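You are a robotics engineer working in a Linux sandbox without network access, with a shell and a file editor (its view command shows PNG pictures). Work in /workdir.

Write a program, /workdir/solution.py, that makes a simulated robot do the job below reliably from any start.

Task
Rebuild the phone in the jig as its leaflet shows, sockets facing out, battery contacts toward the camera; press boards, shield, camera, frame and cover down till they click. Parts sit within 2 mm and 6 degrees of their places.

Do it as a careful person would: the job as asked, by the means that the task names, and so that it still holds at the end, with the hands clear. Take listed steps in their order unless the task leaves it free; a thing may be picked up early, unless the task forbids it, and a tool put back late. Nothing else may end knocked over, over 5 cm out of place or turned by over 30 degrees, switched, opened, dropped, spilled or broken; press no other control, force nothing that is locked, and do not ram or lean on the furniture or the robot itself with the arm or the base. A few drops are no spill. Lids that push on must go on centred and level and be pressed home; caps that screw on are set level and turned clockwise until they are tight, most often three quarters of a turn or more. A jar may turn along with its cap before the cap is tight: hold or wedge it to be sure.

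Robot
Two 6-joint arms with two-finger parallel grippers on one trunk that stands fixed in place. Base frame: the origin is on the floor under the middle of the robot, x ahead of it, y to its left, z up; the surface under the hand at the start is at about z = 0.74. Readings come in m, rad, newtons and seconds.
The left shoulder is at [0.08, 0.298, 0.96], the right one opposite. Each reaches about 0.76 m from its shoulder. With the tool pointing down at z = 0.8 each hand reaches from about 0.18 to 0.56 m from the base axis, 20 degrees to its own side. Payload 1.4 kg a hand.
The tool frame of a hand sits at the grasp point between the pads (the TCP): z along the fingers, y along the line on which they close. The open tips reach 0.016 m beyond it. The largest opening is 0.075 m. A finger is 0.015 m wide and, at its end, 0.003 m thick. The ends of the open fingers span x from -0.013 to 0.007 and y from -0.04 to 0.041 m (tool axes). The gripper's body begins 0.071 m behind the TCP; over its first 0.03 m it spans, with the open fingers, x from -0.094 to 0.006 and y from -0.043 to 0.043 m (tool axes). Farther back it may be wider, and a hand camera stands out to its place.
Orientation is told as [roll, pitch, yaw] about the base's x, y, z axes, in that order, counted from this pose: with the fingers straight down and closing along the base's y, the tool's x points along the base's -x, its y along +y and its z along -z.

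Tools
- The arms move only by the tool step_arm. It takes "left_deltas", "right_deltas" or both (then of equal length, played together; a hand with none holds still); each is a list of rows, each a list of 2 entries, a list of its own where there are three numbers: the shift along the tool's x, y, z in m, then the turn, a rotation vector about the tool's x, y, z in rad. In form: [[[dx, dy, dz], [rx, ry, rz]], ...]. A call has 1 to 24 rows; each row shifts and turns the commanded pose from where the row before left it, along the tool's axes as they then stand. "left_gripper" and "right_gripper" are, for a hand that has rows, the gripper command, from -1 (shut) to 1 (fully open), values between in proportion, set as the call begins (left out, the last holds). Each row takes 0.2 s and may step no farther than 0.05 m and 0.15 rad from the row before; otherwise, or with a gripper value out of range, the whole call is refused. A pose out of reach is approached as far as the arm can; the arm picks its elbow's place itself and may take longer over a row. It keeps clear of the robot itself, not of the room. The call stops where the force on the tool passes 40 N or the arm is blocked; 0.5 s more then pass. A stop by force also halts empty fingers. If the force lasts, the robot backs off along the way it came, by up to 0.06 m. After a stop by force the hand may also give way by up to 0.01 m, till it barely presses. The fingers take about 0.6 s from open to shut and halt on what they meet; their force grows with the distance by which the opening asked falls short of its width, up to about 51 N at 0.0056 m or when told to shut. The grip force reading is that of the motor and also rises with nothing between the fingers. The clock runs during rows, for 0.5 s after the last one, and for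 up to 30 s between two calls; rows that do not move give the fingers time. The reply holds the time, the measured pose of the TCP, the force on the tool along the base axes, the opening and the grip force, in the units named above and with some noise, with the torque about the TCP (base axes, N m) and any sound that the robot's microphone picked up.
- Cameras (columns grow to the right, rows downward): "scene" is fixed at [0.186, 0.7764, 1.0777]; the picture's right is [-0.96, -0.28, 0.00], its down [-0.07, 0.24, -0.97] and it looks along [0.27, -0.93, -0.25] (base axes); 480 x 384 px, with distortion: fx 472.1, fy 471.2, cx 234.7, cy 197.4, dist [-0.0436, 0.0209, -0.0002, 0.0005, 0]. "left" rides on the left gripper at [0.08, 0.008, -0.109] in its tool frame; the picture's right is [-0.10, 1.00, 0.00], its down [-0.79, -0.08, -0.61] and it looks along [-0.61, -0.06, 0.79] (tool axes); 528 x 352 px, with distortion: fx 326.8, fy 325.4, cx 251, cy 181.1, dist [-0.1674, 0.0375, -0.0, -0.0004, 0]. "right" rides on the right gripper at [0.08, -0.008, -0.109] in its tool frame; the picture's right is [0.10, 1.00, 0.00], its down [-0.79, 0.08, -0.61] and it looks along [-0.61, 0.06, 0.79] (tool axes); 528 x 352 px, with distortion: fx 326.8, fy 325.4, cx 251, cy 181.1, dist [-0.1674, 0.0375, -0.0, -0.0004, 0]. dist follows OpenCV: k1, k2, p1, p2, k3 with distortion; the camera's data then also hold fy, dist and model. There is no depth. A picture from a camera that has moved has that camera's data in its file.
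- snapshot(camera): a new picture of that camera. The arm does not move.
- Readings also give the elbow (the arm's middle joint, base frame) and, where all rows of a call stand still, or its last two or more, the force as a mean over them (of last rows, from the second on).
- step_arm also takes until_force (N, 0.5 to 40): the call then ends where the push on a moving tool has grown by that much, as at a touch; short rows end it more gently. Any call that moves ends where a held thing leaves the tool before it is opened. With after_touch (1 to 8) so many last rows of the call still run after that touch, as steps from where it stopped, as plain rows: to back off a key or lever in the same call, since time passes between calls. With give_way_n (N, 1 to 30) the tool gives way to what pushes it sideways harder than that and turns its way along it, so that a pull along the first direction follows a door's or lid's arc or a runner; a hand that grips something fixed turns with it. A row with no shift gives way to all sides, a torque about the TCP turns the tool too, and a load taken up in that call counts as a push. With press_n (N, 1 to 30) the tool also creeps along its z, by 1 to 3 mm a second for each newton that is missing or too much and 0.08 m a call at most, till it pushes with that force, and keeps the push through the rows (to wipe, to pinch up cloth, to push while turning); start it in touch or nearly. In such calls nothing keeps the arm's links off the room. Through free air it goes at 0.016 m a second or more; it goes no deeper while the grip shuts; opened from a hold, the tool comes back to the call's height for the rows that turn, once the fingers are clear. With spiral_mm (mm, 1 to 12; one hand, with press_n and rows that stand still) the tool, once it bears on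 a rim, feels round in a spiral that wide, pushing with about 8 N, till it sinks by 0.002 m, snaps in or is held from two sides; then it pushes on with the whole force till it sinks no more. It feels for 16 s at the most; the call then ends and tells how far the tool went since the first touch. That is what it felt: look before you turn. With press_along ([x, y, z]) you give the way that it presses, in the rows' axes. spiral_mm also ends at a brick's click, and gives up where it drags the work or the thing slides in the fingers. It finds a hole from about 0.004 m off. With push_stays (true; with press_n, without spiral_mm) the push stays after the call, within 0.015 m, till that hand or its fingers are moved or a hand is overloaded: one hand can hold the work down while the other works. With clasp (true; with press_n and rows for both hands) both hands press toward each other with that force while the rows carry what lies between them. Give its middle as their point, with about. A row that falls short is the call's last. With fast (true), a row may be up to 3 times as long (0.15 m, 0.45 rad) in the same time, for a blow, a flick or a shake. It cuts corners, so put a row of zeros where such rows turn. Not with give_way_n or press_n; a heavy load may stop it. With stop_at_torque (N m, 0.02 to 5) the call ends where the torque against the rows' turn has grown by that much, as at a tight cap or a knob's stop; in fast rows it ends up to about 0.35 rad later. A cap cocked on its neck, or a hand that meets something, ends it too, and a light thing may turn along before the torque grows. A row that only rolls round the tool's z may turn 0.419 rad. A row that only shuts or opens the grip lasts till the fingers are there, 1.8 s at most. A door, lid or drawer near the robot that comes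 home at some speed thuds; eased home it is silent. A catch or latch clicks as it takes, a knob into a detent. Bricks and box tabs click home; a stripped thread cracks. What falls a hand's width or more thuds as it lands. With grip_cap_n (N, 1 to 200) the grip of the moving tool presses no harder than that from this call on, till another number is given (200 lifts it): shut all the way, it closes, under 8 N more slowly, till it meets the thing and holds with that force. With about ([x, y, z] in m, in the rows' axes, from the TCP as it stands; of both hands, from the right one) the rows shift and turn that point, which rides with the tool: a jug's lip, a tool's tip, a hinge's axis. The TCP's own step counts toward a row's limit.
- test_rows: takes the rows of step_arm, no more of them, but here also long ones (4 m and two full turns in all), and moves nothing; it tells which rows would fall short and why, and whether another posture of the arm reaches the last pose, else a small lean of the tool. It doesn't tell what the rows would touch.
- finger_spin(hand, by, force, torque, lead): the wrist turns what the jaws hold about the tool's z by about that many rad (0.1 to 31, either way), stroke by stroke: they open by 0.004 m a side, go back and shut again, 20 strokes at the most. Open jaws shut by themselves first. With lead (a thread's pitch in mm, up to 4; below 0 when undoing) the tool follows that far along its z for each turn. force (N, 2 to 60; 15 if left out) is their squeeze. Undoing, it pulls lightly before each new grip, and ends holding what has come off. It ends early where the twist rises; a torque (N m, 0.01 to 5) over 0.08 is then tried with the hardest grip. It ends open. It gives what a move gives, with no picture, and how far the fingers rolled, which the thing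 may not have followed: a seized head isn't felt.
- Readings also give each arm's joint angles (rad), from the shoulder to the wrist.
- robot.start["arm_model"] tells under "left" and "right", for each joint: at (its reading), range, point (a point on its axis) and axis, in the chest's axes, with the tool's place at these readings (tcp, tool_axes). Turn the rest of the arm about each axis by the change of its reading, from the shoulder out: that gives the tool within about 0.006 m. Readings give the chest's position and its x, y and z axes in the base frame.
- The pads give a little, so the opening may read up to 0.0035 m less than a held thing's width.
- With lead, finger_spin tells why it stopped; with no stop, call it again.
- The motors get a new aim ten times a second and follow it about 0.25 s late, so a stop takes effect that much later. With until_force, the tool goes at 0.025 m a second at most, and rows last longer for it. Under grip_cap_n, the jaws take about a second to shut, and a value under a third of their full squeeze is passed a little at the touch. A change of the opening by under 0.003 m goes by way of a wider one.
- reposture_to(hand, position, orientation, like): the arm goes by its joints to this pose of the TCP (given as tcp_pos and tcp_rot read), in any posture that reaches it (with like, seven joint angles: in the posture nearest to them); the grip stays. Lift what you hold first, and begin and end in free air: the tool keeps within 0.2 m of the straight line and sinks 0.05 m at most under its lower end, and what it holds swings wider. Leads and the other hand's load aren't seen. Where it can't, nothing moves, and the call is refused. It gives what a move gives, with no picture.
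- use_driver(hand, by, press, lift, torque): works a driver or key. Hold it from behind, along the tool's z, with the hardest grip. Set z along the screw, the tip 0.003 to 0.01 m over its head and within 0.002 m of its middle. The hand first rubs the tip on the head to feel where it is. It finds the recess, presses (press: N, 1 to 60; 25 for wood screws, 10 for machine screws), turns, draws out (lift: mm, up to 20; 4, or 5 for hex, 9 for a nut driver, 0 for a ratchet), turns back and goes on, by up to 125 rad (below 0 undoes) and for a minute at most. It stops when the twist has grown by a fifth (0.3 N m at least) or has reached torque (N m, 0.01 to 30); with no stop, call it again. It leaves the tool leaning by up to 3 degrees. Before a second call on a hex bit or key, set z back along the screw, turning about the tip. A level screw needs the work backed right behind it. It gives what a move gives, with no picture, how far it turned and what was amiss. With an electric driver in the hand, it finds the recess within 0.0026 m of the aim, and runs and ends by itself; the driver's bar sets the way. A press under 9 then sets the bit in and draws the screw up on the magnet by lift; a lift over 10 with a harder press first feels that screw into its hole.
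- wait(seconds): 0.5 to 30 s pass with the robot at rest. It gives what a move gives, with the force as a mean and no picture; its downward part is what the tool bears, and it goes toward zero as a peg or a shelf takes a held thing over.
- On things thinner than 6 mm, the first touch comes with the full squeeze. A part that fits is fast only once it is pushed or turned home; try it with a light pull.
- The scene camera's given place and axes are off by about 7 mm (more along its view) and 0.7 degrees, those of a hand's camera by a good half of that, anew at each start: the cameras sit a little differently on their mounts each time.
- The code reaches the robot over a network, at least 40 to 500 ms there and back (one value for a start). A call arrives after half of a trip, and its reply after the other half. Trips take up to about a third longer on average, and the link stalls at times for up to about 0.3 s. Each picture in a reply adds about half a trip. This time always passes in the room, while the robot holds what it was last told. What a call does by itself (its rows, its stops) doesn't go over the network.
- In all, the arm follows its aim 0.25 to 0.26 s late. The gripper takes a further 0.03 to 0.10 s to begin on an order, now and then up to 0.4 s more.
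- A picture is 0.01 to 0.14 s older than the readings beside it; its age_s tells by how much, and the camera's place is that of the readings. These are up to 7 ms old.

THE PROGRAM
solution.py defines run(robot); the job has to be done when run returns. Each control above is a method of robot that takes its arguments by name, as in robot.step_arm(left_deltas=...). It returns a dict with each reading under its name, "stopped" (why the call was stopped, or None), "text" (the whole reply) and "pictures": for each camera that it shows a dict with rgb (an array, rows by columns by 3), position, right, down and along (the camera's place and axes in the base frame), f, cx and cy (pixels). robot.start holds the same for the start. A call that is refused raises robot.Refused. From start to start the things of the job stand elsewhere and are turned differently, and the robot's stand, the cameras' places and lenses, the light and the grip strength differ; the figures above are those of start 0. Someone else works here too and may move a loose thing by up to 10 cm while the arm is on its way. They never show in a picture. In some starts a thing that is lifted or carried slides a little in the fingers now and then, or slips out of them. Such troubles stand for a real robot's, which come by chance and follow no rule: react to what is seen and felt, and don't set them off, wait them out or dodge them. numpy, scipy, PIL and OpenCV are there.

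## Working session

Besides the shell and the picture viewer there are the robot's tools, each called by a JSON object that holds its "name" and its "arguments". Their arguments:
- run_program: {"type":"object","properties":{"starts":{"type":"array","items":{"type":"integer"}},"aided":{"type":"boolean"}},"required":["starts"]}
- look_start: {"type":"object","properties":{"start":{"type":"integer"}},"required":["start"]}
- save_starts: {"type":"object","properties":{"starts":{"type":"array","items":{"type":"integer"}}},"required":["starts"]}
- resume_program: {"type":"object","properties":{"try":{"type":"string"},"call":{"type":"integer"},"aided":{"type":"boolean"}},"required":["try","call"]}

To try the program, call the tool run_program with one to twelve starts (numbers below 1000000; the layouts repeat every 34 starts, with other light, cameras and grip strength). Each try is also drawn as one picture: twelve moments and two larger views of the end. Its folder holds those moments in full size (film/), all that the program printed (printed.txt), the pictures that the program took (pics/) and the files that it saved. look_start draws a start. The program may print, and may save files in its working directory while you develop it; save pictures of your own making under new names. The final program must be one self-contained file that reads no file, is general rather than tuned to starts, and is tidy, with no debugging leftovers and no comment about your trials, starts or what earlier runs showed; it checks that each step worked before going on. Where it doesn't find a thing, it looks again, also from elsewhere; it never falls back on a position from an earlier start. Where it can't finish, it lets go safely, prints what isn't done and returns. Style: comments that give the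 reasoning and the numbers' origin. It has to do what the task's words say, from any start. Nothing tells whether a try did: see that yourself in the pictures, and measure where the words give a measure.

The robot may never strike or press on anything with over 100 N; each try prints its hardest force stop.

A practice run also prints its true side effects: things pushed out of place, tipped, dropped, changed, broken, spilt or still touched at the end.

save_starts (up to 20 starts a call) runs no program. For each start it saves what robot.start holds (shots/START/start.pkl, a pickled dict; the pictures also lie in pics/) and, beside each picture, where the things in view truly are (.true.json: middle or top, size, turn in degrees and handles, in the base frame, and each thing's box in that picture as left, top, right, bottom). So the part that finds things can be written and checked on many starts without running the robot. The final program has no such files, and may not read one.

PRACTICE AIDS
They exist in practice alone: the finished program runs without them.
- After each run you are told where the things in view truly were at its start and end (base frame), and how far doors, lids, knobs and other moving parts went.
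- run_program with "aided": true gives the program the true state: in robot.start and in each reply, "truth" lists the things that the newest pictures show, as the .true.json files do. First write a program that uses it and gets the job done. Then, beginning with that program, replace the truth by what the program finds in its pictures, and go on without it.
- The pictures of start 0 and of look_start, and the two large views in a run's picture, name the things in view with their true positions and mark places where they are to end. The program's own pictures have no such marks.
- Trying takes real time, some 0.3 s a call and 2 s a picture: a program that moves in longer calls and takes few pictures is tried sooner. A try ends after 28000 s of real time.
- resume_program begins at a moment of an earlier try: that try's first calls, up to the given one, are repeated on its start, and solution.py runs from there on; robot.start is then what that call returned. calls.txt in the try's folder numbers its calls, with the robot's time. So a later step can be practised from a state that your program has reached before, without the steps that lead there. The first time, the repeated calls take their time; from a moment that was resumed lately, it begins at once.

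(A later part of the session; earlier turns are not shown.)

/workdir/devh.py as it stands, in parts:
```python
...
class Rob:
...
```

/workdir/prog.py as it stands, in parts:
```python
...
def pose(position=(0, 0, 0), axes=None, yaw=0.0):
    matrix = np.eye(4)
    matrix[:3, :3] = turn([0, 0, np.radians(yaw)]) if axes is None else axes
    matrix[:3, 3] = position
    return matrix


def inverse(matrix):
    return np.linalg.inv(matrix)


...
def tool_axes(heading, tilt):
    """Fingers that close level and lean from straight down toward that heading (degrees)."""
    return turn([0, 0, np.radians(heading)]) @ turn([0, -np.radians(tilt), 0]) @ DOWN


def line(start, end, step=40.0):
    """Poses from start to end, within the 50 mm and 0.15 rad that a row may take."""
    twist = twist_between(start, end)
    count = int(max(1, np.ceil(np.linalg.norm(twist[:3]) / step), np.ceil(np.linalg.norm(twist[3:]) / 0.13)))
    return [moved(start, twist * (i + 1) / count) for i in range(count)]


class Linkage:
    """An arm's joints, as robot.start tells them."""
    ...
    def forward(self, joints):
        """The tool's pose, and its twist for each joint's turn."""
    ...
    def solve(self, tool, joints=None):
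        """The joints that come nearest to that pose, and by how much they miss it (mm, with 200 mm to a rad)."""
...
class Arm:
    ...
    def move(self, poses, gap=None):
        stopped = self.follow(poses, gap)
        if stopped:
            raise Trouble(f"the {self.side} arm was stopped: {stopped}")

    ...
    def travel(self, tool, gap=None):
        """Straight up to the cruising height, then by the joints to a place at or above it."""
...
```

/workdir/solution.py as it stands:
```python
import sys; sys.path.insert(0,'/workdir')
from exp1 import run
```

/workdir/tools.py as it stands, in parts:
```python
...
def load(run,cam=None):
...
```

View /workdir/v/a.png

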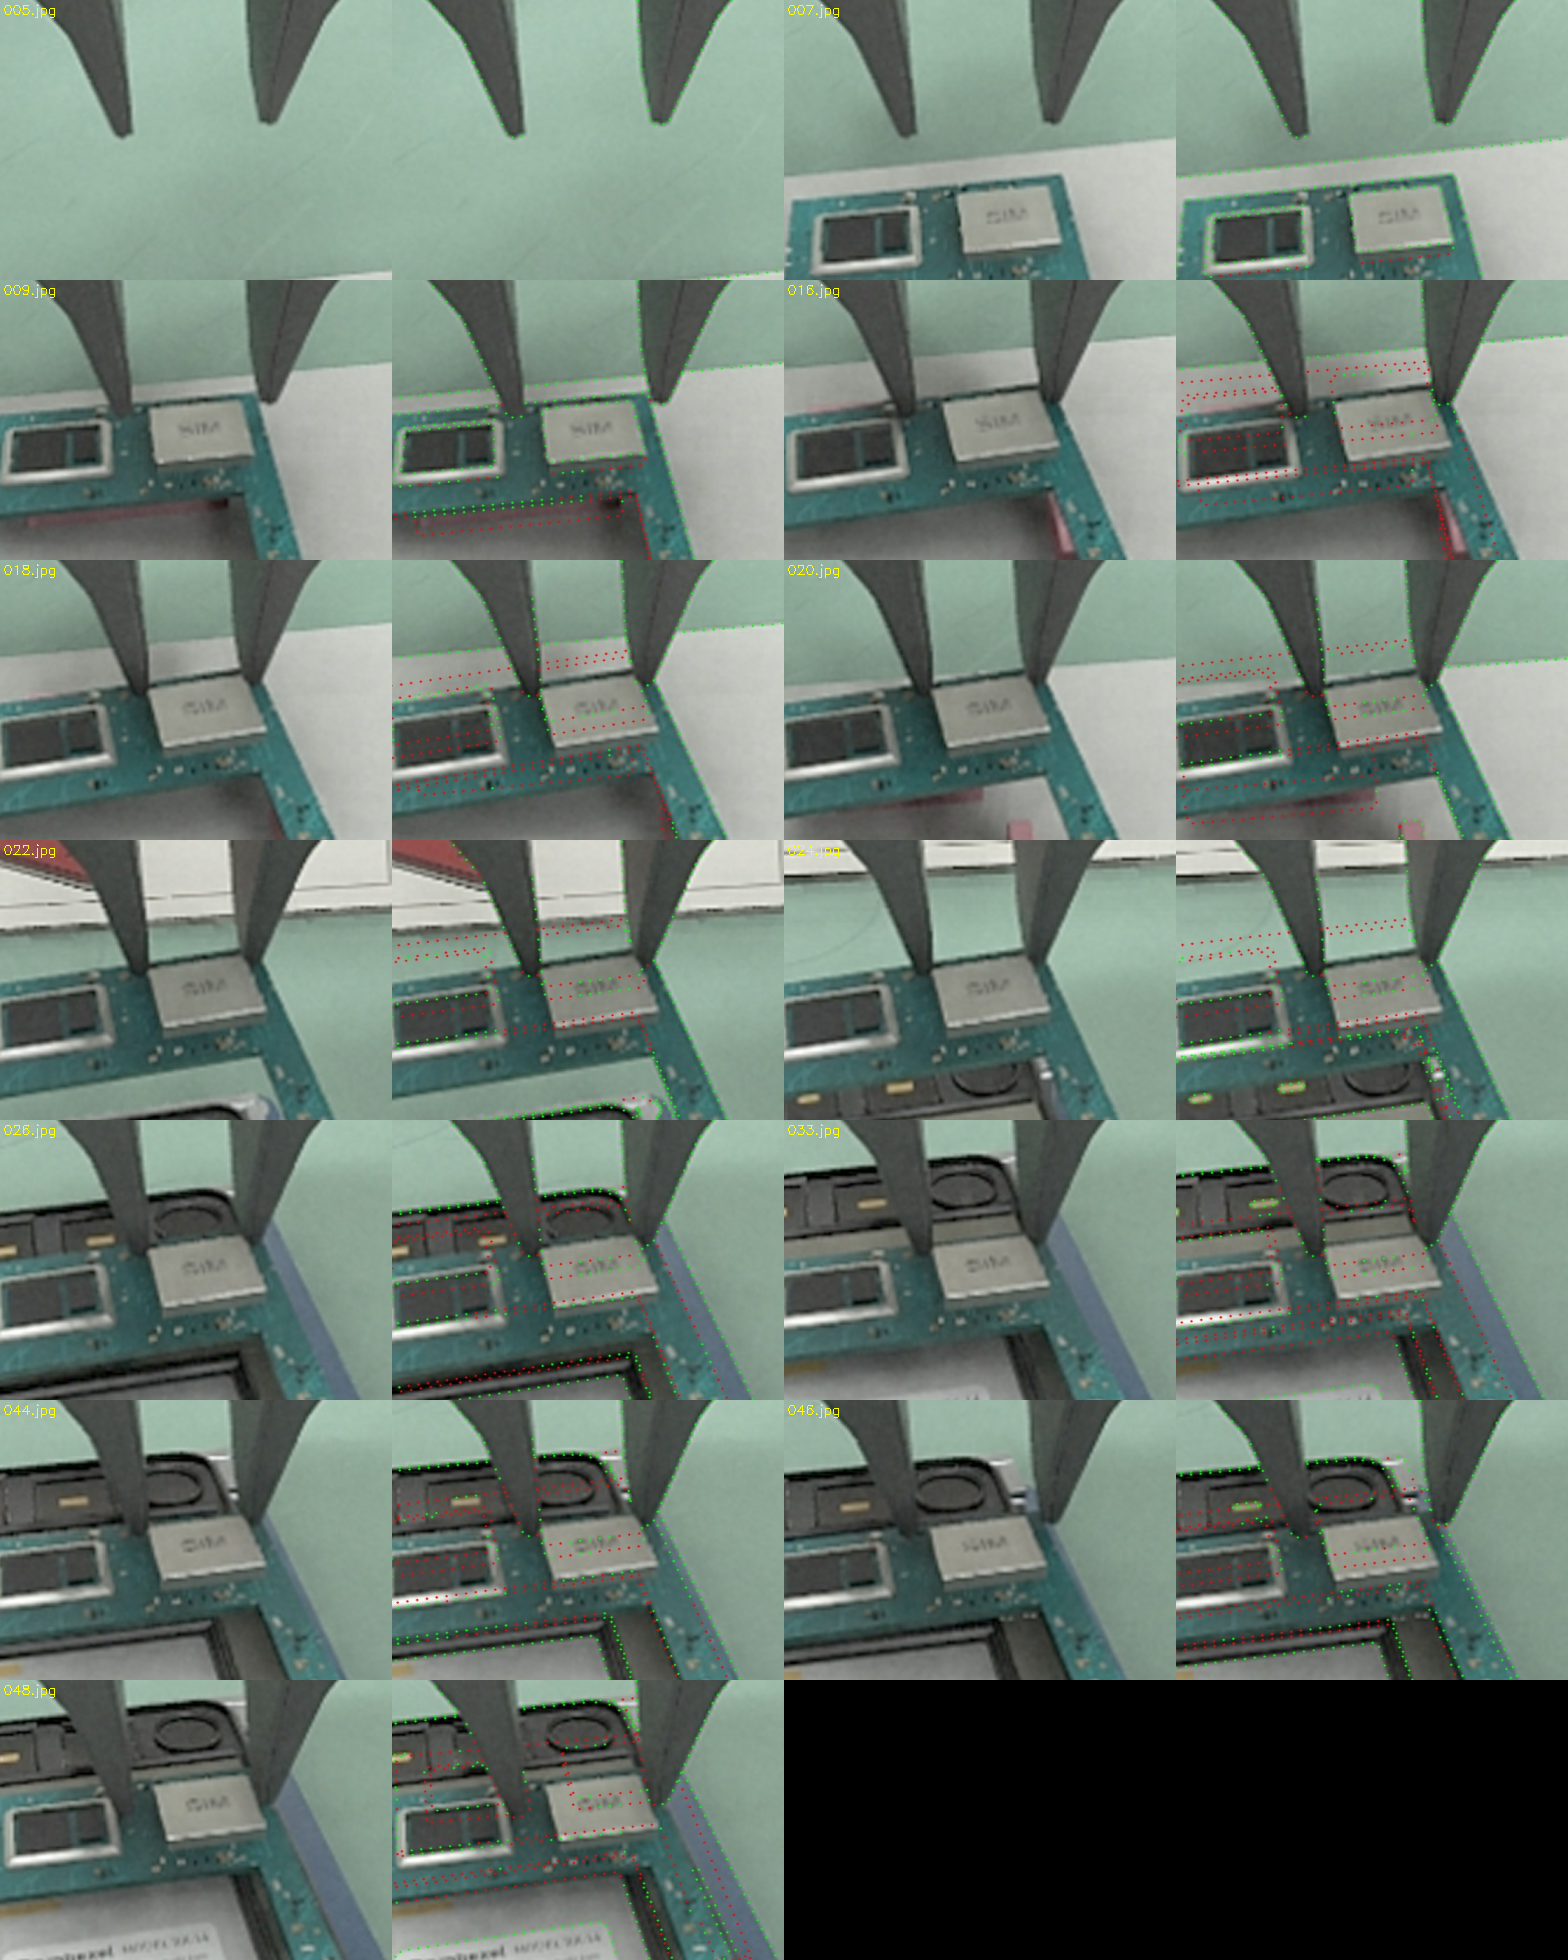

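```bash
cd /workdir; cat > exp2.py <<'EOF'
from devh import *
def qof(arm,T=None):
    return arm.linkage.solve(arm.tool if T is None else T,arm.joints)[0]
def run(robot):
    R=Rob(robot); L=Arm(R,'left'); Rr=Arm(R,'right'); Rr.travel(pose([230,-400,930],tool_axes(0,0)))
    D=[]
    T=pose([540,40,830],tool_axes(0,20)); L.travel(T); L.move(line(L.command,T)); K=L.linkage; q0=K.solve(T)[0]; J=K.forward(q0)[1]
    def at(dq): return K.forward(q0+dq)[0]@inverse(K.forward(q0)[0])@T
    up=np.linalg.solve(J,[0,0,1,0,0,0]); print('up',up*1000)
    diag=np.array([.5,-2.2,1.5,1.0,1.0,1.0])*1e-3; print('diag',J@diag)
    prof={'v2.6':(up,[15,28,28]+list(np.linspace(25,0,11))),'v7':(up,[15,28,28,21,14,7,0]),'v28':(up,[28,28,28,0]),'v45':(up,[45,45,45,45,0]),
      'd2.6':(diag,[15,28,28]+list(np.linspace(25,0,11))),'d7':(diag,[15,28,28,21,14,7,0]),'d28':(diag,[28,28,28,0]),'d1':(diag,[15,28,28,22]+list(np.linspace(16,0,20)))}
    for n,(d,zs) in prof.items():
        P=[];Q=[]
        for i in range(9):
            poses=[]; last=L.command
            for z in zs: poses+=line(last,at(d*z),49); last=poses[-1]
            L.move(poses); P.append(L.tool[:3,3]-T[:3,3]); Q.append(1000*(qof(L)-q0)); D.append((n,L.command,L.tool,L.reply))
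        print(n,'mean',np.mean(P[1:],0),'sd',np.std(P[1:],0,ddof=1),'| q',np.mean(Q[1:],0).round(1),np.std(Q[1:],0,ddof=1).round(1),flush=True)
    # force reading against lag
    pickle.dump((R.start,D),open('d.pkl','wb'))
EOF
echo "import sys; sys.path.insert(0,'/workdir')
from exp2 import run" > solution.py
```

```text
(no output)
```

{"name": "run_program", "arguments": {"starts": [0,5], "aided": true}}

```text
start 0: the program ran to its end; ended at 199 s after 75 calls; force stops 0; side effects: none; picture: runs/012_start0/film.png
truly, at the start (base frame, m): blue earphone socket middle [0.48, 0.293, 0.756], turned -121.0 degrees; round gold buzzer motor middle [0.431, 0.211, 0.756], turned -121.0 degrees; black ringer speaker middle [0.4, 0.25, 0.756], turned -121.0 degrees; slim black battery middle [0.437, -0.091, 0.757], turned -30.0 degrees; teal logic board middle [0.521, 0.257, 0.756], turned -121.0 degrees; silver shield cover middle [0.494, 0.18, 0.753], turned -121.0 degrees; square camera module middle [0.455, 0.252, 0.758], turned -121.0 degrees; green port board middle [0.433, 0.305, 0.756], turned -121.0 degrees; white middle frame middle [0.549, -0.102, 0.755], turned -120.0 degrees; red back cover middle [0.502, -0.181, 0.755], turned -120.0 degrees; white parts board middle [0.463, 0.238, 0.747], turned -121.0 degrees; cracked display middle [0.453, 0.453, 0.756], turned -90.0 degrees; black spares board middle [0.453, 0.453, 0.747], turned -90.0 degrees; grey parts board middle [0.503, -0.129, 0.749], turned -120.0 degrees; stripped grey chassis middle [0.523, 0.048, 0.767], turned -90.0 degrees; red scrap tray middle [0.578, 0.438, 0.75], turned -90.0 degrees
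truly, at the end (base frame, m): blue earphone socket middle [0.48, 0.293, 0.756], turned -121.0 degrees; round gold buzzer motor middle [0.431, 0.211, 0.756], turned -121.0 degrees; black ringer speaker middle [0.4, 0.25, 0.756], turned -121.0 degrees; slim black battery middle [0.437, -0.091, 0.757], turned -30.0 degrees; teal logic board middle [0.521, 0.257, 0.756], turned -121.0 degrees; silver shield cover middle [0.494, 0.18, 0.753], turned -121.0 degrees; square camera module middle [0.455, 0.252, 0.758], turned -121.0 degrees; green port board middle [0.433, 0.305, 0.756], turned -121.0 degrees; white middle frame middle [0.549, -0.102, 0.755], turned -120.0 degrees; red back cover middle [0.502, -0.181, 0.755], turned -120.0 degrees; stripped grey chassis middle [0.523, 0.048, 0.767], turned -90.0 degrees; grey parts board middle [0.503, -0.129, 0.749], turned -120.0 degrees; white parts board middle [0.463, 0.238, 0.747], turned -121.0 degrees; phone rebuild leaflet middle [0.782, -0.071, 0.873], turned -96.0 degrees; red scrap tray middle [0.578, 0.438, 0.75], turned -90.0 degrees; cracked display middle [0.453, 0.453, 0.756], turned -90.0 degrees
up [ 0.   -0.11 -3.75  3.86  0.   -0.  ]
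diag [-0.33  0.02  0.7   0.   -0.    0.  ]
v2.6 mean [-0.36  0.74 -4.96] sd [0.57 0.69 2.06] | q [ -1.7  28.6 -38.2  25.3  -3.4  -3.4] [0.9 3.3 2.3 1.2 0.7 0.5]
v7 mean [-0.67  1.43 -7.62] sd [0.99 0.65 2.02] | q [ -2.6  34.9 -40.6  26.7  -3.8  -3.3] [1.4 2.  7.4 4.2 0.8 0.6]
v28 mean [ 0.86  0.65 -4.5 ] sd [0.81 0.71 2.17] | q [ -2.4  26.2 -34.7  18.5  -2.8  -3.4] [0.9 2.2 5.4 2.2 0.7 0.8]
v45 mean [-0.06  1.34 -7.95] sd [1.76 1.37 4.2 ] | q [ -2.8  39.3 -47.9  29.   -3.2  -3.9] [ 1.3 12.6 13.4 10.8  0.5  0.6]
d2.6 mean [ 0.96 -0.03  4.66] sd [0.79 0.58 0.61] | q [ 2.1 -6.2 -5.3  5.6 11.1  6.6] [0.4 3.8 7.9 5.  2.  3.1]
d7 mean [ 1.21 -0.45  4.75] sd [1.42 0.75 2.16] | q [ 2.6 -4.9 -8.   5.7 10.8  5.2] [ 0.5  5.9 14.3  6.3  1.8  2.6]
d28 mean [ 1.15 -0.54  7.4 ] sd [1.35 0.84 0.95] | q [  2.3 -16.    3.8  -0.6   8.3   1.7] [ 0.7  6.7 14.1  5.2  1.3  1.9]
d1 mean [3.24 2.5  8.84] sd [0.91 1.54 2.6 ] | q [ -3.5  -2.5 -28.6  23.5  12.8   7.1] [ 3.1  5.1 13.2 10.7  3.   2.1]

start 5: the program ran to its end; ended at 200 s after 75 calls; force stops 0; side effects: none; picture: runs/012_start5/film.png
truly, at the start (base frame, m): blue earphone socket middle [0.546, 0.3, 0.756], turned -123.0 degrees; round gold buzzer motor middle [0.494, 0.219, 0.756], turned -123.0 degrees; black ringer speaker middle [0.465, 0.259, 0.756], turned -123.0 degrees; slim black battery middle [0.504, -0.107, 0.757], turned -30.0 degrees; teal logic board middle [0.585, 0.262, 0.756], turned -123.0 degrees; silver shield cover middle [0.556, 0.186, 0.753], turned -123.0 degrees; square camera module middle [0.52, 0.26, 0.758], turned -123.0 degrees; green port board middle [0.5, 0.313, 0.756], turned -123.0 degrees; white middle frame middle [0.616, -0.119, 0.755], turned -120.0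 degrees; red back cover middle [0.568, -0.198, 0.755], turned -120.0 degrees; white parts board middle [0.527, 0.245, 0.747], turned -123.0 degrees; cracked display middle [0.503, 0.453, 0.756], turned -90.0 degrees; black spares board middle [0.503, 0.453, 0.747], turned -90.0 degrees; stripped grey chassis middle [0.573, 0.048, 0.767], turned -90.0 degrees; grey parts board middle [0.569, -0.145, 0.749], turned -120.0 degrees
truly, at the end (base frame, m): blue earphone socket middle [0.546, 0.3, 0.756], turned -123.0 degrees; round gold buzzer motor middle [0.494, 0.219, 0.756], turned -123.0 degrees; black ringer speaker middle [0.465, 0.259, 0.756], turned -123.0 degrees; slim black battery middle [0.504, -0.107, 0.757], turned -30.0 degrees; teal logic board middle [0.585, 0.262, 0.756], turned -123.0 degrees; silver shield cover middle [0.556, 0.186, 0.753], turned -123.0 degrees; square camera module middle [0.52, 0.26, 0.758], turned -123.0 degrees; green port board middle [0.5, 0.313, 0.756], turned -123.0 degrees; white middle frame middle [0.616, -0.119, 0.755], turned -120.0 degrees; red back cover middle [0.568, -0.198, 0.755], turned -120.0 degrees; stripped grey chassis middle [0.573, 0.048, 0.767], turned -90.0 degrees; grey parts board middle [0.569, -0.145, 0.749], turned -120.0 degrees; white parts board middle [0.527, 0.245, 0.747], turned -123.0 degrees; phone rebuild leaflet middle [0.846, 0.112, 0.873], turned -99.0 degrees; red scrap tray middle [0.628, 0.438, 0.75], turned -90.0 degrees; cracked display middle [0.503, 0.453, 0.756], turned -90.0 degrees
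up [-0.   -0.11 -3.76  3.86 -0.   -0.  ]
diag [-0.33  0.02  0.7   0.   -0.    0.  ]
v2.6 mean [ 2.16 -0.7   7.41] sd [0.53 0.33 0.99] | q [ -2.2  -8.2 -11.6   6.3  -5.2  -3.4] [0.7 3.2 7.1 4.  0.7 0.8]
v7 mean [ 3.   -0.77  5.76] sd [1.02 0.76 2.29] | q [ -2.8   2.  -25.2  11.3  -5.3  -3.5] [ 0.9  1.5 10.   4.9  0.6  0.8]
v28 mean [0.85 0.55 0.86] sd [2.12 1.69 3.28] | q [ -2.8   5.2 -13.6   8.5  -4.4  -3.3] [ 1.6  4.9 20.3  8.2  0.8  1. ]
v45 mean [ 2.76 -0.8   7.51] sd [2.8  1.87 4.53] | q [ -2.3  -8.7 -10.6   2.9  -4.4  -3.2] [ 1.2  9.9 30.8 14.2  0.5  0.6]
d2.6 mean [-0.22  0.4   4.62] sd [0.9  0.29 1.18] | q [ 1.4 -5.1 -8.1 12.9  7.3  5.5] [ 1.   6.6 10.2  7.   3.6  3.7]
d7 mean [-0.47 -0.08  5.01] sd [0.77 0.58 0.96] | q [ 2.9 -5.3 -9.2 14.1  9.1  6.2] [ 1.1  4.5 10.   8.1  2.9  2.8]
d28 mean [ 0.76 -1.04  7.11] sd [1.81 0.86 2.08] | q [  3.1  -1.2 -24.9  20.9   8.    4.1] [ 0.7  8.5 15.8  8.4  2.1  1.7]
d1 mean [1.89 2.15 9.26] sd [0.91 1.68 2.56] | q [ -2.4   1.3 -38.8  35.7  10.8   8.5] [ 2.9  4.9 14.3 13.8  2.5  1.6]
```

```bash
cd /workdir; cat > u5.py <<'EOF'
from devh import *
for s in (0,5):
    st,D=pickle.load(open(f'runs/012_start{s}/d.pkl','rb')); K=Linkage(st,'left')
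    X=[];Y=[];Z=[]
    for n,c,t,r in D:
        qr=np.array(r['left_joint angles'])[K.used]; q=K.solve(t,qr)[0]; qc=K.solve(c,qr)[0]; J=K.forward(q)[1].copy(); J[:3]/=1000
        X.append(qc-q); Y.append(-J.T@np.r_[r['left_force'],r['left_moment']]); Z.append(q-qr)
    X=np.array(X);Y=np.array(Y); print('ik-vs-reading',np.mean(Z,0)*1000,np.std(Z,0)*1000)
    for j in range(6):
        a,b=np.polyfit(X[:,j],Y[:,j],1); print(j,'kp %.1f off %.2f resid %.3f  lag sd %.1f'%(a,b,np.std(Y[:,j]-a*X[:,j]-b),X[:,j].std()*1000))
    for i in list(range(0,18))+list(range(36,45)): print(D[i][0],(X[i]*1000).round(0),Y[i].round(2))
EOF
python3 u5.py
```

```text
ik-vs-reading [ 0.09 -1.35  2.43 -1.21  0.07  0.38] [0.67 1.47 2.78 1.87 0.76 0.91]
0 kp -8.2 off -0.08 resid 0.322  lag sd 2.7
1 kp -30.8 off -0.13 resid 0.732  lag sd 20.7
2 kp 53.0 off -1.01 resid 1.185  lag sd 19.8
3 kp -66.1 off -0.83 resid 1.290  lag sd 11.9
4 kp 2.5 off 0.02 resid 0.098  lag sd 7.3
5 kp -12.4 off -0.05 resid 0.105  lag sd 4.9
v2.6 [  1. -17.  37. -24.   4.   5.] [-0.38  0.39  0.65  0.61  0.15 -0.07]
v2.6 [  2. -23.  37. -24.   4.   4.] [ 0.21  1.37  1.75  1.45 -0.07 -0.06]
v2.6 [  1. -24.  41. -26.   4.   3.] [-0.43  0.94  1.6   1.53  0.13 -0.12]
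v2.6 [  1. -29.  37. -23.   3.   3.] [-0.05  0.81  1.55  1.57  0.05 -0.13]
v2.6 [  1. -30.  38. -26.   4.   3.] [ 0.08  0.8   1.17  1.06  0.01 -0.07]
v2.6 [  1. -31.  35. -25.   3.   2.] [-0.1  -0.26  0.18  0.4   0.06 -0.  ]
v2.6 [  1. -29.  42. -27.   3.   4.] [ 0.59  0.63  0.78  0.63 -0.16  0.01]
v2.6 [  2. -30.  37. -25.   4.   4.] [-0.52  1.16  1.4   1.12  0.16 -0.09]
v2.6 [  4. -32.  37. -25.   3.   4.] [ 0.31 -0.34 -0.45 -0.39 -0.07  0.06]
v7 [  2. -34.  46. -28.   3.   4.] [-0.42  1.21  1.33  1.    0.13 -0.11]
v7 [  2. -31.  46. -29.   4.   4.] [-0.16  0.45  0.65  0.58  0.07 -0.03]
v7 [  2. -35.  39. -28.   4.   3.] [-0.07  0.88  1.32  1.21  0.04 -0.1 ]
v7 [  2. -35.  33. -23.   4.   3.] [-0.09  1.25  1.88  1.7   0.01 -0.14]
v7 [  2. -38.  54. -35.   4.   4.] [-0.04  0.9   1.57  1.55  0.02 -0.1 ]
v7 [  4. -36.  42. -25.   4.   3.] [-0.17  1.38  2.49  2.47  0.04 -0.22]
v7 [  4. -35.  35. -22.   5.   3.] [-0.01  0.97  1.68  1.64  0.02 -0.14]
v7 [  4. -35.  44. -28.   3.   4.] [-0.09 -0.31 -0.34 -0.26  0.03 -0.03]
v7 [  0. -34.  32. -23.   3.   3.] [-0.18 -1.13 -1.28 -0.99  0.04  0.12]
d2.6 [ -1.   6.   7. -12.  -9.  -7.] [-0.07 -0.74 -1.33 -1.3   0.    0.08]
d2.6 [ -2.   7.   6.  -8. -10. -10.] [ 0.3  -0.67 -1.07 -1.   -0.12  0.12]
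d2.6 [ -2.   3.  12.  -7. -15.  -4.] [-0.26 -0.17 -0.27 -0.25  0.08 -0.05]
d2.6 [ -2.  13. -10.   4. -10.  -3.] [-0.05 -1.5  -2.65 -2.55 -0.01  0.2 ]
d2.6 [ -2.   3.   9. -14. -13.  -9.] [-0.26 -0.75 -1.86 -2.01  0.03  0.15]
d2.6 [ -3.   7.   1.  -1. -12.  -8.] [ 0.45 -0.78 -1.61 -1.63 -0.15  0.17]
d2.6 [ -2.   5.   6.  -6. -10. -10.] [-0.19  0.63  0.69  0.49 -0.   -0.07]
d2.6 [ -2.   1.  16.  -7. -10.  -2.] [-0.04  0.83  1.3   1.18 -0.02 -0.16]
d2.6 [-2.  8.  4. -7. -9. -6.] [-0.46  0.43  0.65  0.57  0.12 -0.18]
ik-vs-reading [-0.24  0.39  0.06 -0.36 -0.03 -0.24] [0.69 1.53 3.06 2.23 0.88 1.03]
0 kp 6.6 off -0.00 resid 0.267  lag sd 2.8
1 kp -0.4 off -0.27 resid 0.979  lag sd 7.1
2 kp 8.7 off -0.86 resid 1.388  lag sd 17.4
3 kp 16.0 off -0.57 resid 1.231  lag sd 12.4
4 kp 0.7 off 0.00 resid 0.079  lag sd 7.2
5 kp -2.0 off 0.04 resid 0.108  lag sd 5.2
v2.6 [ 2. 12.  4. -2.  4.  2.] [ 0.38  0.28 -0.06 -0.29 -0.1   0.09]
v2.6 [ 3.  9.  6. -4.  6.  4.] [ 0.05 -1.03 -1.69 -1.57  0.04  0.15]
v2.6 [ 2. 11.  9. -5.  5.  2.] [-0.17  0.45  0.04 -0.26  0.05  0.05]
v2.6 [ 2.  9. 15. -8.  5.  3.] [-0.31  1.63  1.28  0.61  0.08 -0.03]
v2.6 [ 2.  9. 13. -9.  6.  2.] [ 0.4   0.88  1.43  1.31 -0.09 -0.12]
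v2.6 [ 2. 13. -1.  2.  6.  4.] [ 0.12  0.42  0.33  0.15 -0.   -0.  ]
v2.6 [ 2.  8. 11. -6.  4.  4.] [ 0.39 -0.24 -0.66 -0.74 -0.08  0.1 ]
v2.6 [ 4.  6. 18. -9.  5.  4.] [ 0.35  0.28 -0.27 -0.55 -0.08  0.04]
v2.6 [  1.   2.  21. -11.   4.   3.] [ 0.1   0.23  0.19  0.09 -0.01 -0.02]
v7 [ 2.  2. 16. -4.  6.  4.] [-0.02  1.93  2.19  1.64  0.02 -0.12]
v7 [  2.  -2.  30. -13.   5.   2.] [ 0.35  0.72  0.69  0.44 -0.11 -0.01]
v7 [  3.  -2.  42. -20.   5.   4.] [-0.26  0.6   0.31  0.01  0.14 -0.02]
v7 [ 3. -3. 25. -9.  6.  3.] [ 0.31  0.52  0.54  0.36 -0.08 -0.02]
v7 [ 3. -0. 13. -5.  5.  4.] [-0.26  0.92  1.52  1.42  0.11 -0.15]
v7 [  4.  -3.  29. -13.   6.   4.] [-0.22 -0.34 -1.1  -1.28  0.09  0.07]
v7 [  1.  -3.  25. -14.   4.   3.] [-0.28  0.95  1.16  0.92  0.11 -0.07]
v7 [  4.  -2.  23. -10.   5.   4.] [-0.33  1.11  0.71  0.2   0.11 -0.02]
v7 [ 3.  1. 11. -5.  6.  4.] [-0.37  0.96  0.74  0.33  0.12 -0.1 ]
d2.6 [ -2.   2.  10. -15. -10. -11.] [-0.03 -0.69 -1.52 -1.6   0.01  0.08]
d2.6 [ -1.  -3.  22. -24.  -5. -10.] [ 0.36 -1.94 -2.99 -2.76 -0.12  0.17]
d2.6 [-1. 10.  0. -4. -7. -8.] [-0.19  1.29  1.09  0.58  0.08 -0.13]
d2.6 [-1. 13. -5. -6. -5. -3.] [-0.24 -1.72 -2.33 -1.97  0.08  0.08]
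d2.6 [ -2.   7.   0. -13.  -6.  -3.] [ 0.25 -1.05 -1.61 -1.48 -0.08  0.09]
d2.6 [  0.  -6.  23. -22.  -3.  -0.] [-0.45 -1.43 -2.43 -2.34  0.08  0.13]
d2.6 [ -2.   4.  11. -14.  -8.  -5.] [-0.05  0.57  0.5   0.27 -0.   -0.09]
d2.6 [ -2.   9.   7.  -9. -12.  -5.] [-0.43 -0.11 -0.51 -0.61  0.12 -0.  ]
d2.6 [ -3.   6.   7. -12. -14. -11.] [-0.24 -0.73 -1.93 -2.11  0.03  0.17]
```

```bash
cd /workdir; python3 - <<'EOF'
from devh import *
st,D=pickle.load(open(f'runs/012_start0/d.pkl','rb')); K=Linkage(st,'left')
for n,c,t,r in D[:12]+D[36:42]: print(n,r['left_force'],r['left_moment'],r['left_joint angles'],r['left_tcp_pos'],r['t'])
print(K.forward(K.solve(t)[0])[1]); print(r['text'])
EOF
```

```text
v2.6 [2.1, -1.9, 0.2] [0.0, 0.08, -0.01] [0.508, 1.14, 0.0, 0.661, 1.037, 1.735, 0.48] [0.541, 0.0398, 0.8308] 10.3
v2.6 [5.6, -2.5, 1.2] [0.03, 0.06, -0.04] [0.51, 1.143, 0.0, 0.668, 1.033, 1.735, 0.48] [0.5402, 0.0403, 0.8274] 13.8
v2.6 [5.5, -3.8, 0.3] [0.04, 0.08, -0.04] [0.51, 1.143, 0.0, 0.663, 1.035, 1.735, 0.482] [0.5405, 0.0397, 0.8286] 17.3
v2.6 [5.8, -3.2, -0.1] [-0.02, 0.05, -0.02] [0.508, 1.15, 0.0, 0.665, 1.035, 1.735, 0.48] [0.5396, 0.0406, 0.8244] 20.8
v2.6 [3.9, -1.9, 0.4] [-0.03, 0.02, -0.02] [0.51, 1.15, 0.0, 0.665, 1.035, 1.735, 0.48] [0.5393, 0.0407, 0.8242] 24.2
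v2.6 [1.8, -1.1, -0.9] [0.02, 0.08, -0.04] [0.51, 1.15, 0.0, 0.668, 1.037, 1.735, 0.482] [0.5387, 0.0409, 0.8232] 27.7
v2.6 [2.9, -0.3, 0.6] [0.0, 0.05, -0.02] [0.51, 1.15, 0.0, 0.661, 1.038, 1.735, 0.48] [0.5399, 0.0405, 0.8258] 31.2
v2.6 [3.7, -3.0, 1.1] [0.02, 0.05, -0.04] [0.508, 1.152, 0.0, 0.665, 1.037, 1.735, 0.48] [0.5393, 0.0411, 0.8239] 34.7
v2.6 [-1.0, 1.2, -0.2] [0.0, 0.04, -0.01] [0.506, 1.154, 0.0, 0.665, 1.037, 1.735, 0.48] [0.5396, 0.0421, 0.8228] 38.2
v7 [3.2, -2.6, 1.3] [0.0, 0.03, 0.0] [0.508, 1.154, 0.0, 0.658, 1.038, 1.735, 0.48] [0.54, 0.0407, 0.8243] 40.3
v7 [2.1, -1.4, 0.3] [0.0, 0.05, -0.03] [0.51, 1.154, 0.0, 0.653, 1.042, 1.735, 0.48] [0.5402, 0.0404, 0.826] 42.4
v7 [4.4, -2.5, 0.4] [-0.01, 0.04, -0.01] [0.508, 1.155, 0.0, 0.665, 1.038, 1.735, 0.48] [0.5385, 0.0415, 0.8217] 44.5
d2.6 [-4.7, 2.3, -0.1] [0.04, 0.02, 0.04] [0.511, 1.115, 0.0, 0.695, 1.023, 1.749, 0.492] [0.54, 0.0408, 0.8348] 89.0
d2.6 [-3.3, 2.4, -0.3] [0.03, -0.01, 0.0] [0.511, 1.115, 0.0, 0.695, 1.021, 1.747, 0.494] [0.5407, 0.0399, 0.8351] 92.5
d2.6 [-1.2, 0.0, -0.1] [0.0, -0.01, 0.05] [0.511, 1.117, 0.0, 0.689, 1.019, 1.752, 0.487] [0.542, 0.0401, 0.8351] 96.0
d2.6 [-9.2, 4.8, -0.3] [0.04, 0.02, 0.03] [0.511, 1.108, 0.0, 0.71, 1.009, 1.749, 0.489] [0.5405, 0.0404, 0.8343] 99.5
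d2.6 [-7.6, 3.5, 0.6] [0.05, -0.01, 0.03] [0.513, 1.115, 0.0, 0.698, 1.021, 1.752, 0.494] [0.54, 0.041, 0.8337] 103.0
d2.6 [-5.7, 4.0, 0.1] [-0.01, -0.04, 0.01] [0.513, 1.112, 0.0, 0.705, 1.011, 1.751, 0.492] [0.541, 0.0397, 0.8343] 106.5
[[-260.3  -109.51 -211.41 -210.4    79.65    0.4 ]
 [-480.9    61.71  119.12  118.55  147.19  -44.01]
 [  -0.   -526.77 -290.11  -37.85    8.8    -0.15]
 [   0.      0.49    0.49    0.49    0.83   -0.35]
 [   0.      0.87    0.87    0.87   -0.47   -0.01]
 [  -1.      0.     -0.     -0.      0.31    0.94]]
t: 106.5
left_tcp_pos: [0.541, 0.0397, 0.8343]
left_tcp_rot: [0.004, -0.361, 0.007]
left_force: [-5.7, 4.0, 0.1]
left_moment: [-0.01, -0.04, 0.01]
left_finger_gap: 0.075
left_finger_force: 0.1
left_joint angles: [0.513, 1.112, 0.0, 0.705, 1.011, 1.751, 0.492]
left_elbow: [0.284, 0.1739, 1.0769]
right_tcp_pos: [0.2292, -0.3998, 0.9297]
right_tcp_rot: [-0.002, 0.011, -0.007]
right_force: [0.4, -0.9, 0.3]
right_moment: [-0.01, 0.07, 0.01]
right_finger_gap: 0.075
right_finger_force: 0.1
right_joint angles: [-0.435, -0.108, 0.0, 2.131, 1.129, 1.576, -0.428]
right_elbow: [0.052, -0.296, 1.2219]
left joints allow a turn about the tool's z of: [2.618, -1.571]
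chest position: [0.0001, -0.0, 0.96]
chest axes: [[1.0, 0.0, 0.0], [0.0, 1.0, 0.0], [0.0, 0.0, 1.0]]
```

```bash
cd /workdir; cat runs/009_start0/printed.txt | head -48; sed -n 16,32p runs/009_start5/printed.txt
```

```text
goq right [   0.2   -0.5    0.9] err [  -0.1   -0.1    0.6] [  -0.2    0.8   -0.3] None [3.6, -2.0, 2.4] 1.4 []
goq left [   0.5    0.1    0.8] err [  -2.9    2.6    3.7] [   0.0    0.3   -0.2] None [-6.0, 4.3, 0.3] 4.3 []
zero       [  -3.1    2.3    3.8] [  -2.3  -18.6   16.3    4.9   -6.2   -4.5] [  -4.2    3.0    0.5] 5.2
zero       [  -3.0    2.3    3.8] [  -2.4  -18.5   16.1    4.7   -6.2   -4.6] [  -3.2    1.5    0.8] 6.0
zero       [  -3.0    2.2    3.8] [  -2.3  -18.4   16.0    4.7   -6.2   -4.5] [  -3.7    2.8    0.7] 6.9
zero       [  -2.9    2.2    3.8] [  -2.2  -18.4   16.0    4.1   -5.6   -4.1] [  -3.7    1.7    0.2] 7.8
zero       [  -2.9    2.2    3.8] [  -2.2  -18.4   16.0    4.1   -5.6   -4.1] [  -3.3    1.8    0.4] 8.7
zero       [  -2.8    2.1    3.9] [  -2.2  -17.9   14.9    4.7   -5.6   -4.1] [  -3.0    1.0    0.0] 9.5
zero10     [  -2.6    1.8    4.1] [  -1.9  -17.8   14.2    4.5   -5.6   -4.1] [  -2.5    2.0   -0.1] 12.2
zero10     [  -2.5    1.7    4.1] [  -1.8  -17.9   14.6    3.3   -5.6   -4.2] [  -2.3    2.1    0.9] 14.9
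wait       [  -2.4    1.7    4.2] [  -1.9  -17.9   14.4    3.3   -5.6   -4.2] [  -2.9    2.6    0.7] 16.6
wait       [  -2.4    1.6    4.2] [  -1.8  -17.4   13.4    3.9   -5.6   -4.2] [  -3.6    2.3   -0.1] 18.2
tiny       [  -2.3    1.6    4.2] [  -1.9  -17.1   13.0    3.9   -5.6   -4.2] [  -3.0    2.0    0.6] 19.1
tiny       [  -2.6    1.6    3.4] [  -1.6  -15.7   13.3    3.6   -5.6   -4.0] [  -4.0    3.1    0.0] 20.0
tiny       [  -2.5    1.5    3.5] [  -1.5  -15.5   12.5    3.9   -5.6   -4.0] [  -2.9    3.0   -0.3] 20.9
tiny       [  -2.5    1.5    3.5] [  -1.5  -15.5   12.5    3.9   -5.6   -4.0] [  -3.2    2.0    0.7] 21.7
tiny       [  -2.4    1.4    3.5] [  -1.5  -15.3   12.3    3.7   -5.6   -4.0] [  -2.6    3.2    0.6] 22.6
tiny       [  -2.4    1.4    3.5] [  -1.5  -15.3   12.3    3.7   -5.6   -4.0] [  -3.9    3.0    0.8] 23.5
down       [   2.2   -1.8    9.3] [  -0.6  -13.4   -9.3    7.4   -5.1   -2.5] [   0.4   -0.5    1.2] 27.0
down       [   1.5   -1.6    8.1] [  -0.4  -13.5   -4.9    4.9   -5.5   -2.1] [  -0.3    0.3    2.1] 30.4
down       [   1.9   -1.7    8.3] [  -0.5  -12.9   -6.4    4.8   -4.9   -1.9] [   1.0   -0.2    1.9] 33.9
down       [   1.9   -2.1    8.7] [   0.6  -13.1   -7.3    5.4   -3.3   -0.6] [   0.1   -0.2    1.4] 37.4
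down       [   1.0   -1.9    7.9] [   1.0  -13.5   -4.3    5.4   -3.4    0.0] [  -0.2    0.2    1.1] 40.9
slowdown   [   0.6   -1.8    6.7] [   1.3  -12.8   -1.0    2.4   -3.5   -0.6] [   0.6   -0.5    0.8] 46.3
slowdown   [   1.1   -2.0    7.1] [   1.2  -12.5   -2.5    2.2   -3.2   -0.3] [   0.7    0.7    2.0] 51.8
slowdown   [   1.1   -2.2    6.0] [   1.4  -11.4    0.4   -3.1   -3.3   -0.0] [   0.4   -0.2    1.4] 57.3
slowdown   [   1.5   -2.4    5.6] [   1.4   -9.1   -2.3   -2.5   -3.4   -0.0] [  -0.1   -0.6    1.6] 62.8
slowdown   [   1.4   -2.0    4.8] [   0.9   -8.6   -0.3   -3.9   -3.2   -0.4] [  -0.4    0.1    1.0] 68.3
dither1    [  -2.6    0.8   -8.1] [   0.9    7.2   18.2  -17.7   -1.3   -0.5] [   0.1   -0.9   -0.5] 73.8
dither1    [  -1.6    0.2   -4.5] [   0.9    3.5   11.1  -10.5   -0.1    3.1] [   0.5   -1.4   -0.2] 79.2
dither1    [  -2.4    1.1   -6.3] [   0.3    3.1   18.7  -15.9   -0.4    0.9] [  -0.6    0.4   -0.2] 84.7
dither1    [  -1.9    0.8   -5.5] [  -0.1    2.9   16.0  -14.4   -1.8    1.4] [  -2.1   -1.0   -0.6] 90.2
dither1    [  -1.3    1.1   -5.5] [  -1.1    3.8   15.0  -15.6   -1.4    1.6] [  -4.4    2.2   -0.1] 95.7
dither2    [  -1.7    0.7   -5.3] [   0.1    1.2   19.6  -19.1   -0.2    4.6] [   1.0   -0.4   -0.3] 101.2
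dither2    [  -2.0    0.9   -6.5] [  -0.1    3.3   19.8  -19.3   -1.0    4.0] [   0.3    1.0   -0.3] 106.7
dither2    [  -2.2    0.6   -5.4] [  -0.1    1.4   18.5  -16.0   -3.3    2.6] [  -1.7    1.2    0.0] 112.2
dither2    [  -1.3    0.6   -4.0] [  -0.4    0.1   16.6  -16.4   -1.2    3.2] [  -2.3    1.6    0.5] 117.7
dither2    [  -0.5   -0.2   -5.6] [  -0.4    4.1   16.9  -24.2   -3.7    1.3] [   0.2    0.1    0.1] 123.1
Traceback (most recent call last):
  File "solution.py", line 26, in run
    cq([q0+2*A*(-1)**k*(1-k/23) for k in range(24)]); show('dither3')
    ~~^^^^^^^^^^^^^^^^^^^^^^^^^^^^^^^^^^^^^^^^^^^^^^
  File "solution.py", line 11, in cq
    def cq(qs): L.path([(lambda a:(a[0],ortho(a[1])))(L.k.fk(q))for q in qs])
tiny       [  -2.7    0.6    3.4] [   1.2  -10.4    2.2   14.6   -1.8   -1.8] [  -3.7    2.8   -0.4] 21.6
tiny       [  -2.6    0.6    3.4] [   1.1  -10.3    2.0   14.4   -1.8   -1.9] [  -3.7    2.7    0.8] 22.5
tiny       [  -2.1    1.3    3.5] [  -0.4  -10.4    1.9   13.8   -1.7   -2.6] [   0.3   -0.3    0.2] 23.4
down       [   1.3   -2.0    8.2] [   1.8   -8.7  -15.7   16.7   -0.8   -1.5] [  -1.3    1.1    1.6] 26.9
down       [   0.9   -1.7    8.0] [   1.8  -11.9   -8.3   10.6   -0.5   -1.7] [   1.1   -0.2    2.5] 30.4
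down       [   2.3   -1.9   10.8] [   1.0  -12.9  -17.0   17.0   -0.2   -1.8] [   0.2    0.5    1.8] 33.9
down       [   1.2   -1.2    8.7] [   0.9  -13.3   -8.6   11.8   -0.4   -2.2] [   0.4   -0.5    1.1] 37.4
down       [   1.1   -0.5    8.7] [  -0.5  -15.3   -5.1    9.7   -1.5   -2.1] [  -3.1    2.4    2.1] 40.8
slowdown   [   1.5   -1.4    8.5] [   0.5  -13.9   -5.7    6.6   -1.4   -2.0] [  -0.6   -0.4    1.5] 46.3
slowdown   [   0.9   -0.9    7.1] [   0.4  -13.6   -1.0    3.3   -1.1   -2.2] [   0.3   -0.3    0.8] 51.8
slowdown   [   1.1   -0.8    7.3] [   0.1  -13.5   -2.0    4.3   -1.1   -2.3] [  -0.2    0.0    0.2] 57.3
slowdown   [   0.7   -0.8    5.7] [   0.7  -11.1   -0.6    2.7   -0.6   -2.2] [  -1.5    0.2    1.4] 62.8
slowdown   [   1.8   -2.1    6.1] [   1.7   -7.9   -6.7    2.3   -0.0   -0.4] [   1.0   -0.4    1.7] 68.3
dither1    [  -1.0    1.0   -6.8] [  -0.7   10.4    6.8   -9.7   -0.3   -0.6] [   0.0    0.7   -0.4] 73.8
dither1    [  -1.4    0.3   -5.9] [   1.0    4.7   15.1  -16.8    1.0    3.1] [   1.1   -0.2   -0.1] 79.3
dither1    [  -0.8    1.3   -5.9] [  -1.7    5.9   12.5  -14.7   -0.6    2.0] [   1.4    1.0   -0.7] 84.8
dither1    [  -0.4    0.4   -5.2] [  -0.6    5.4   11.7  -16.4   -0.8    2.5] [   1.7   -1.4   -0.1] 90.3
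```

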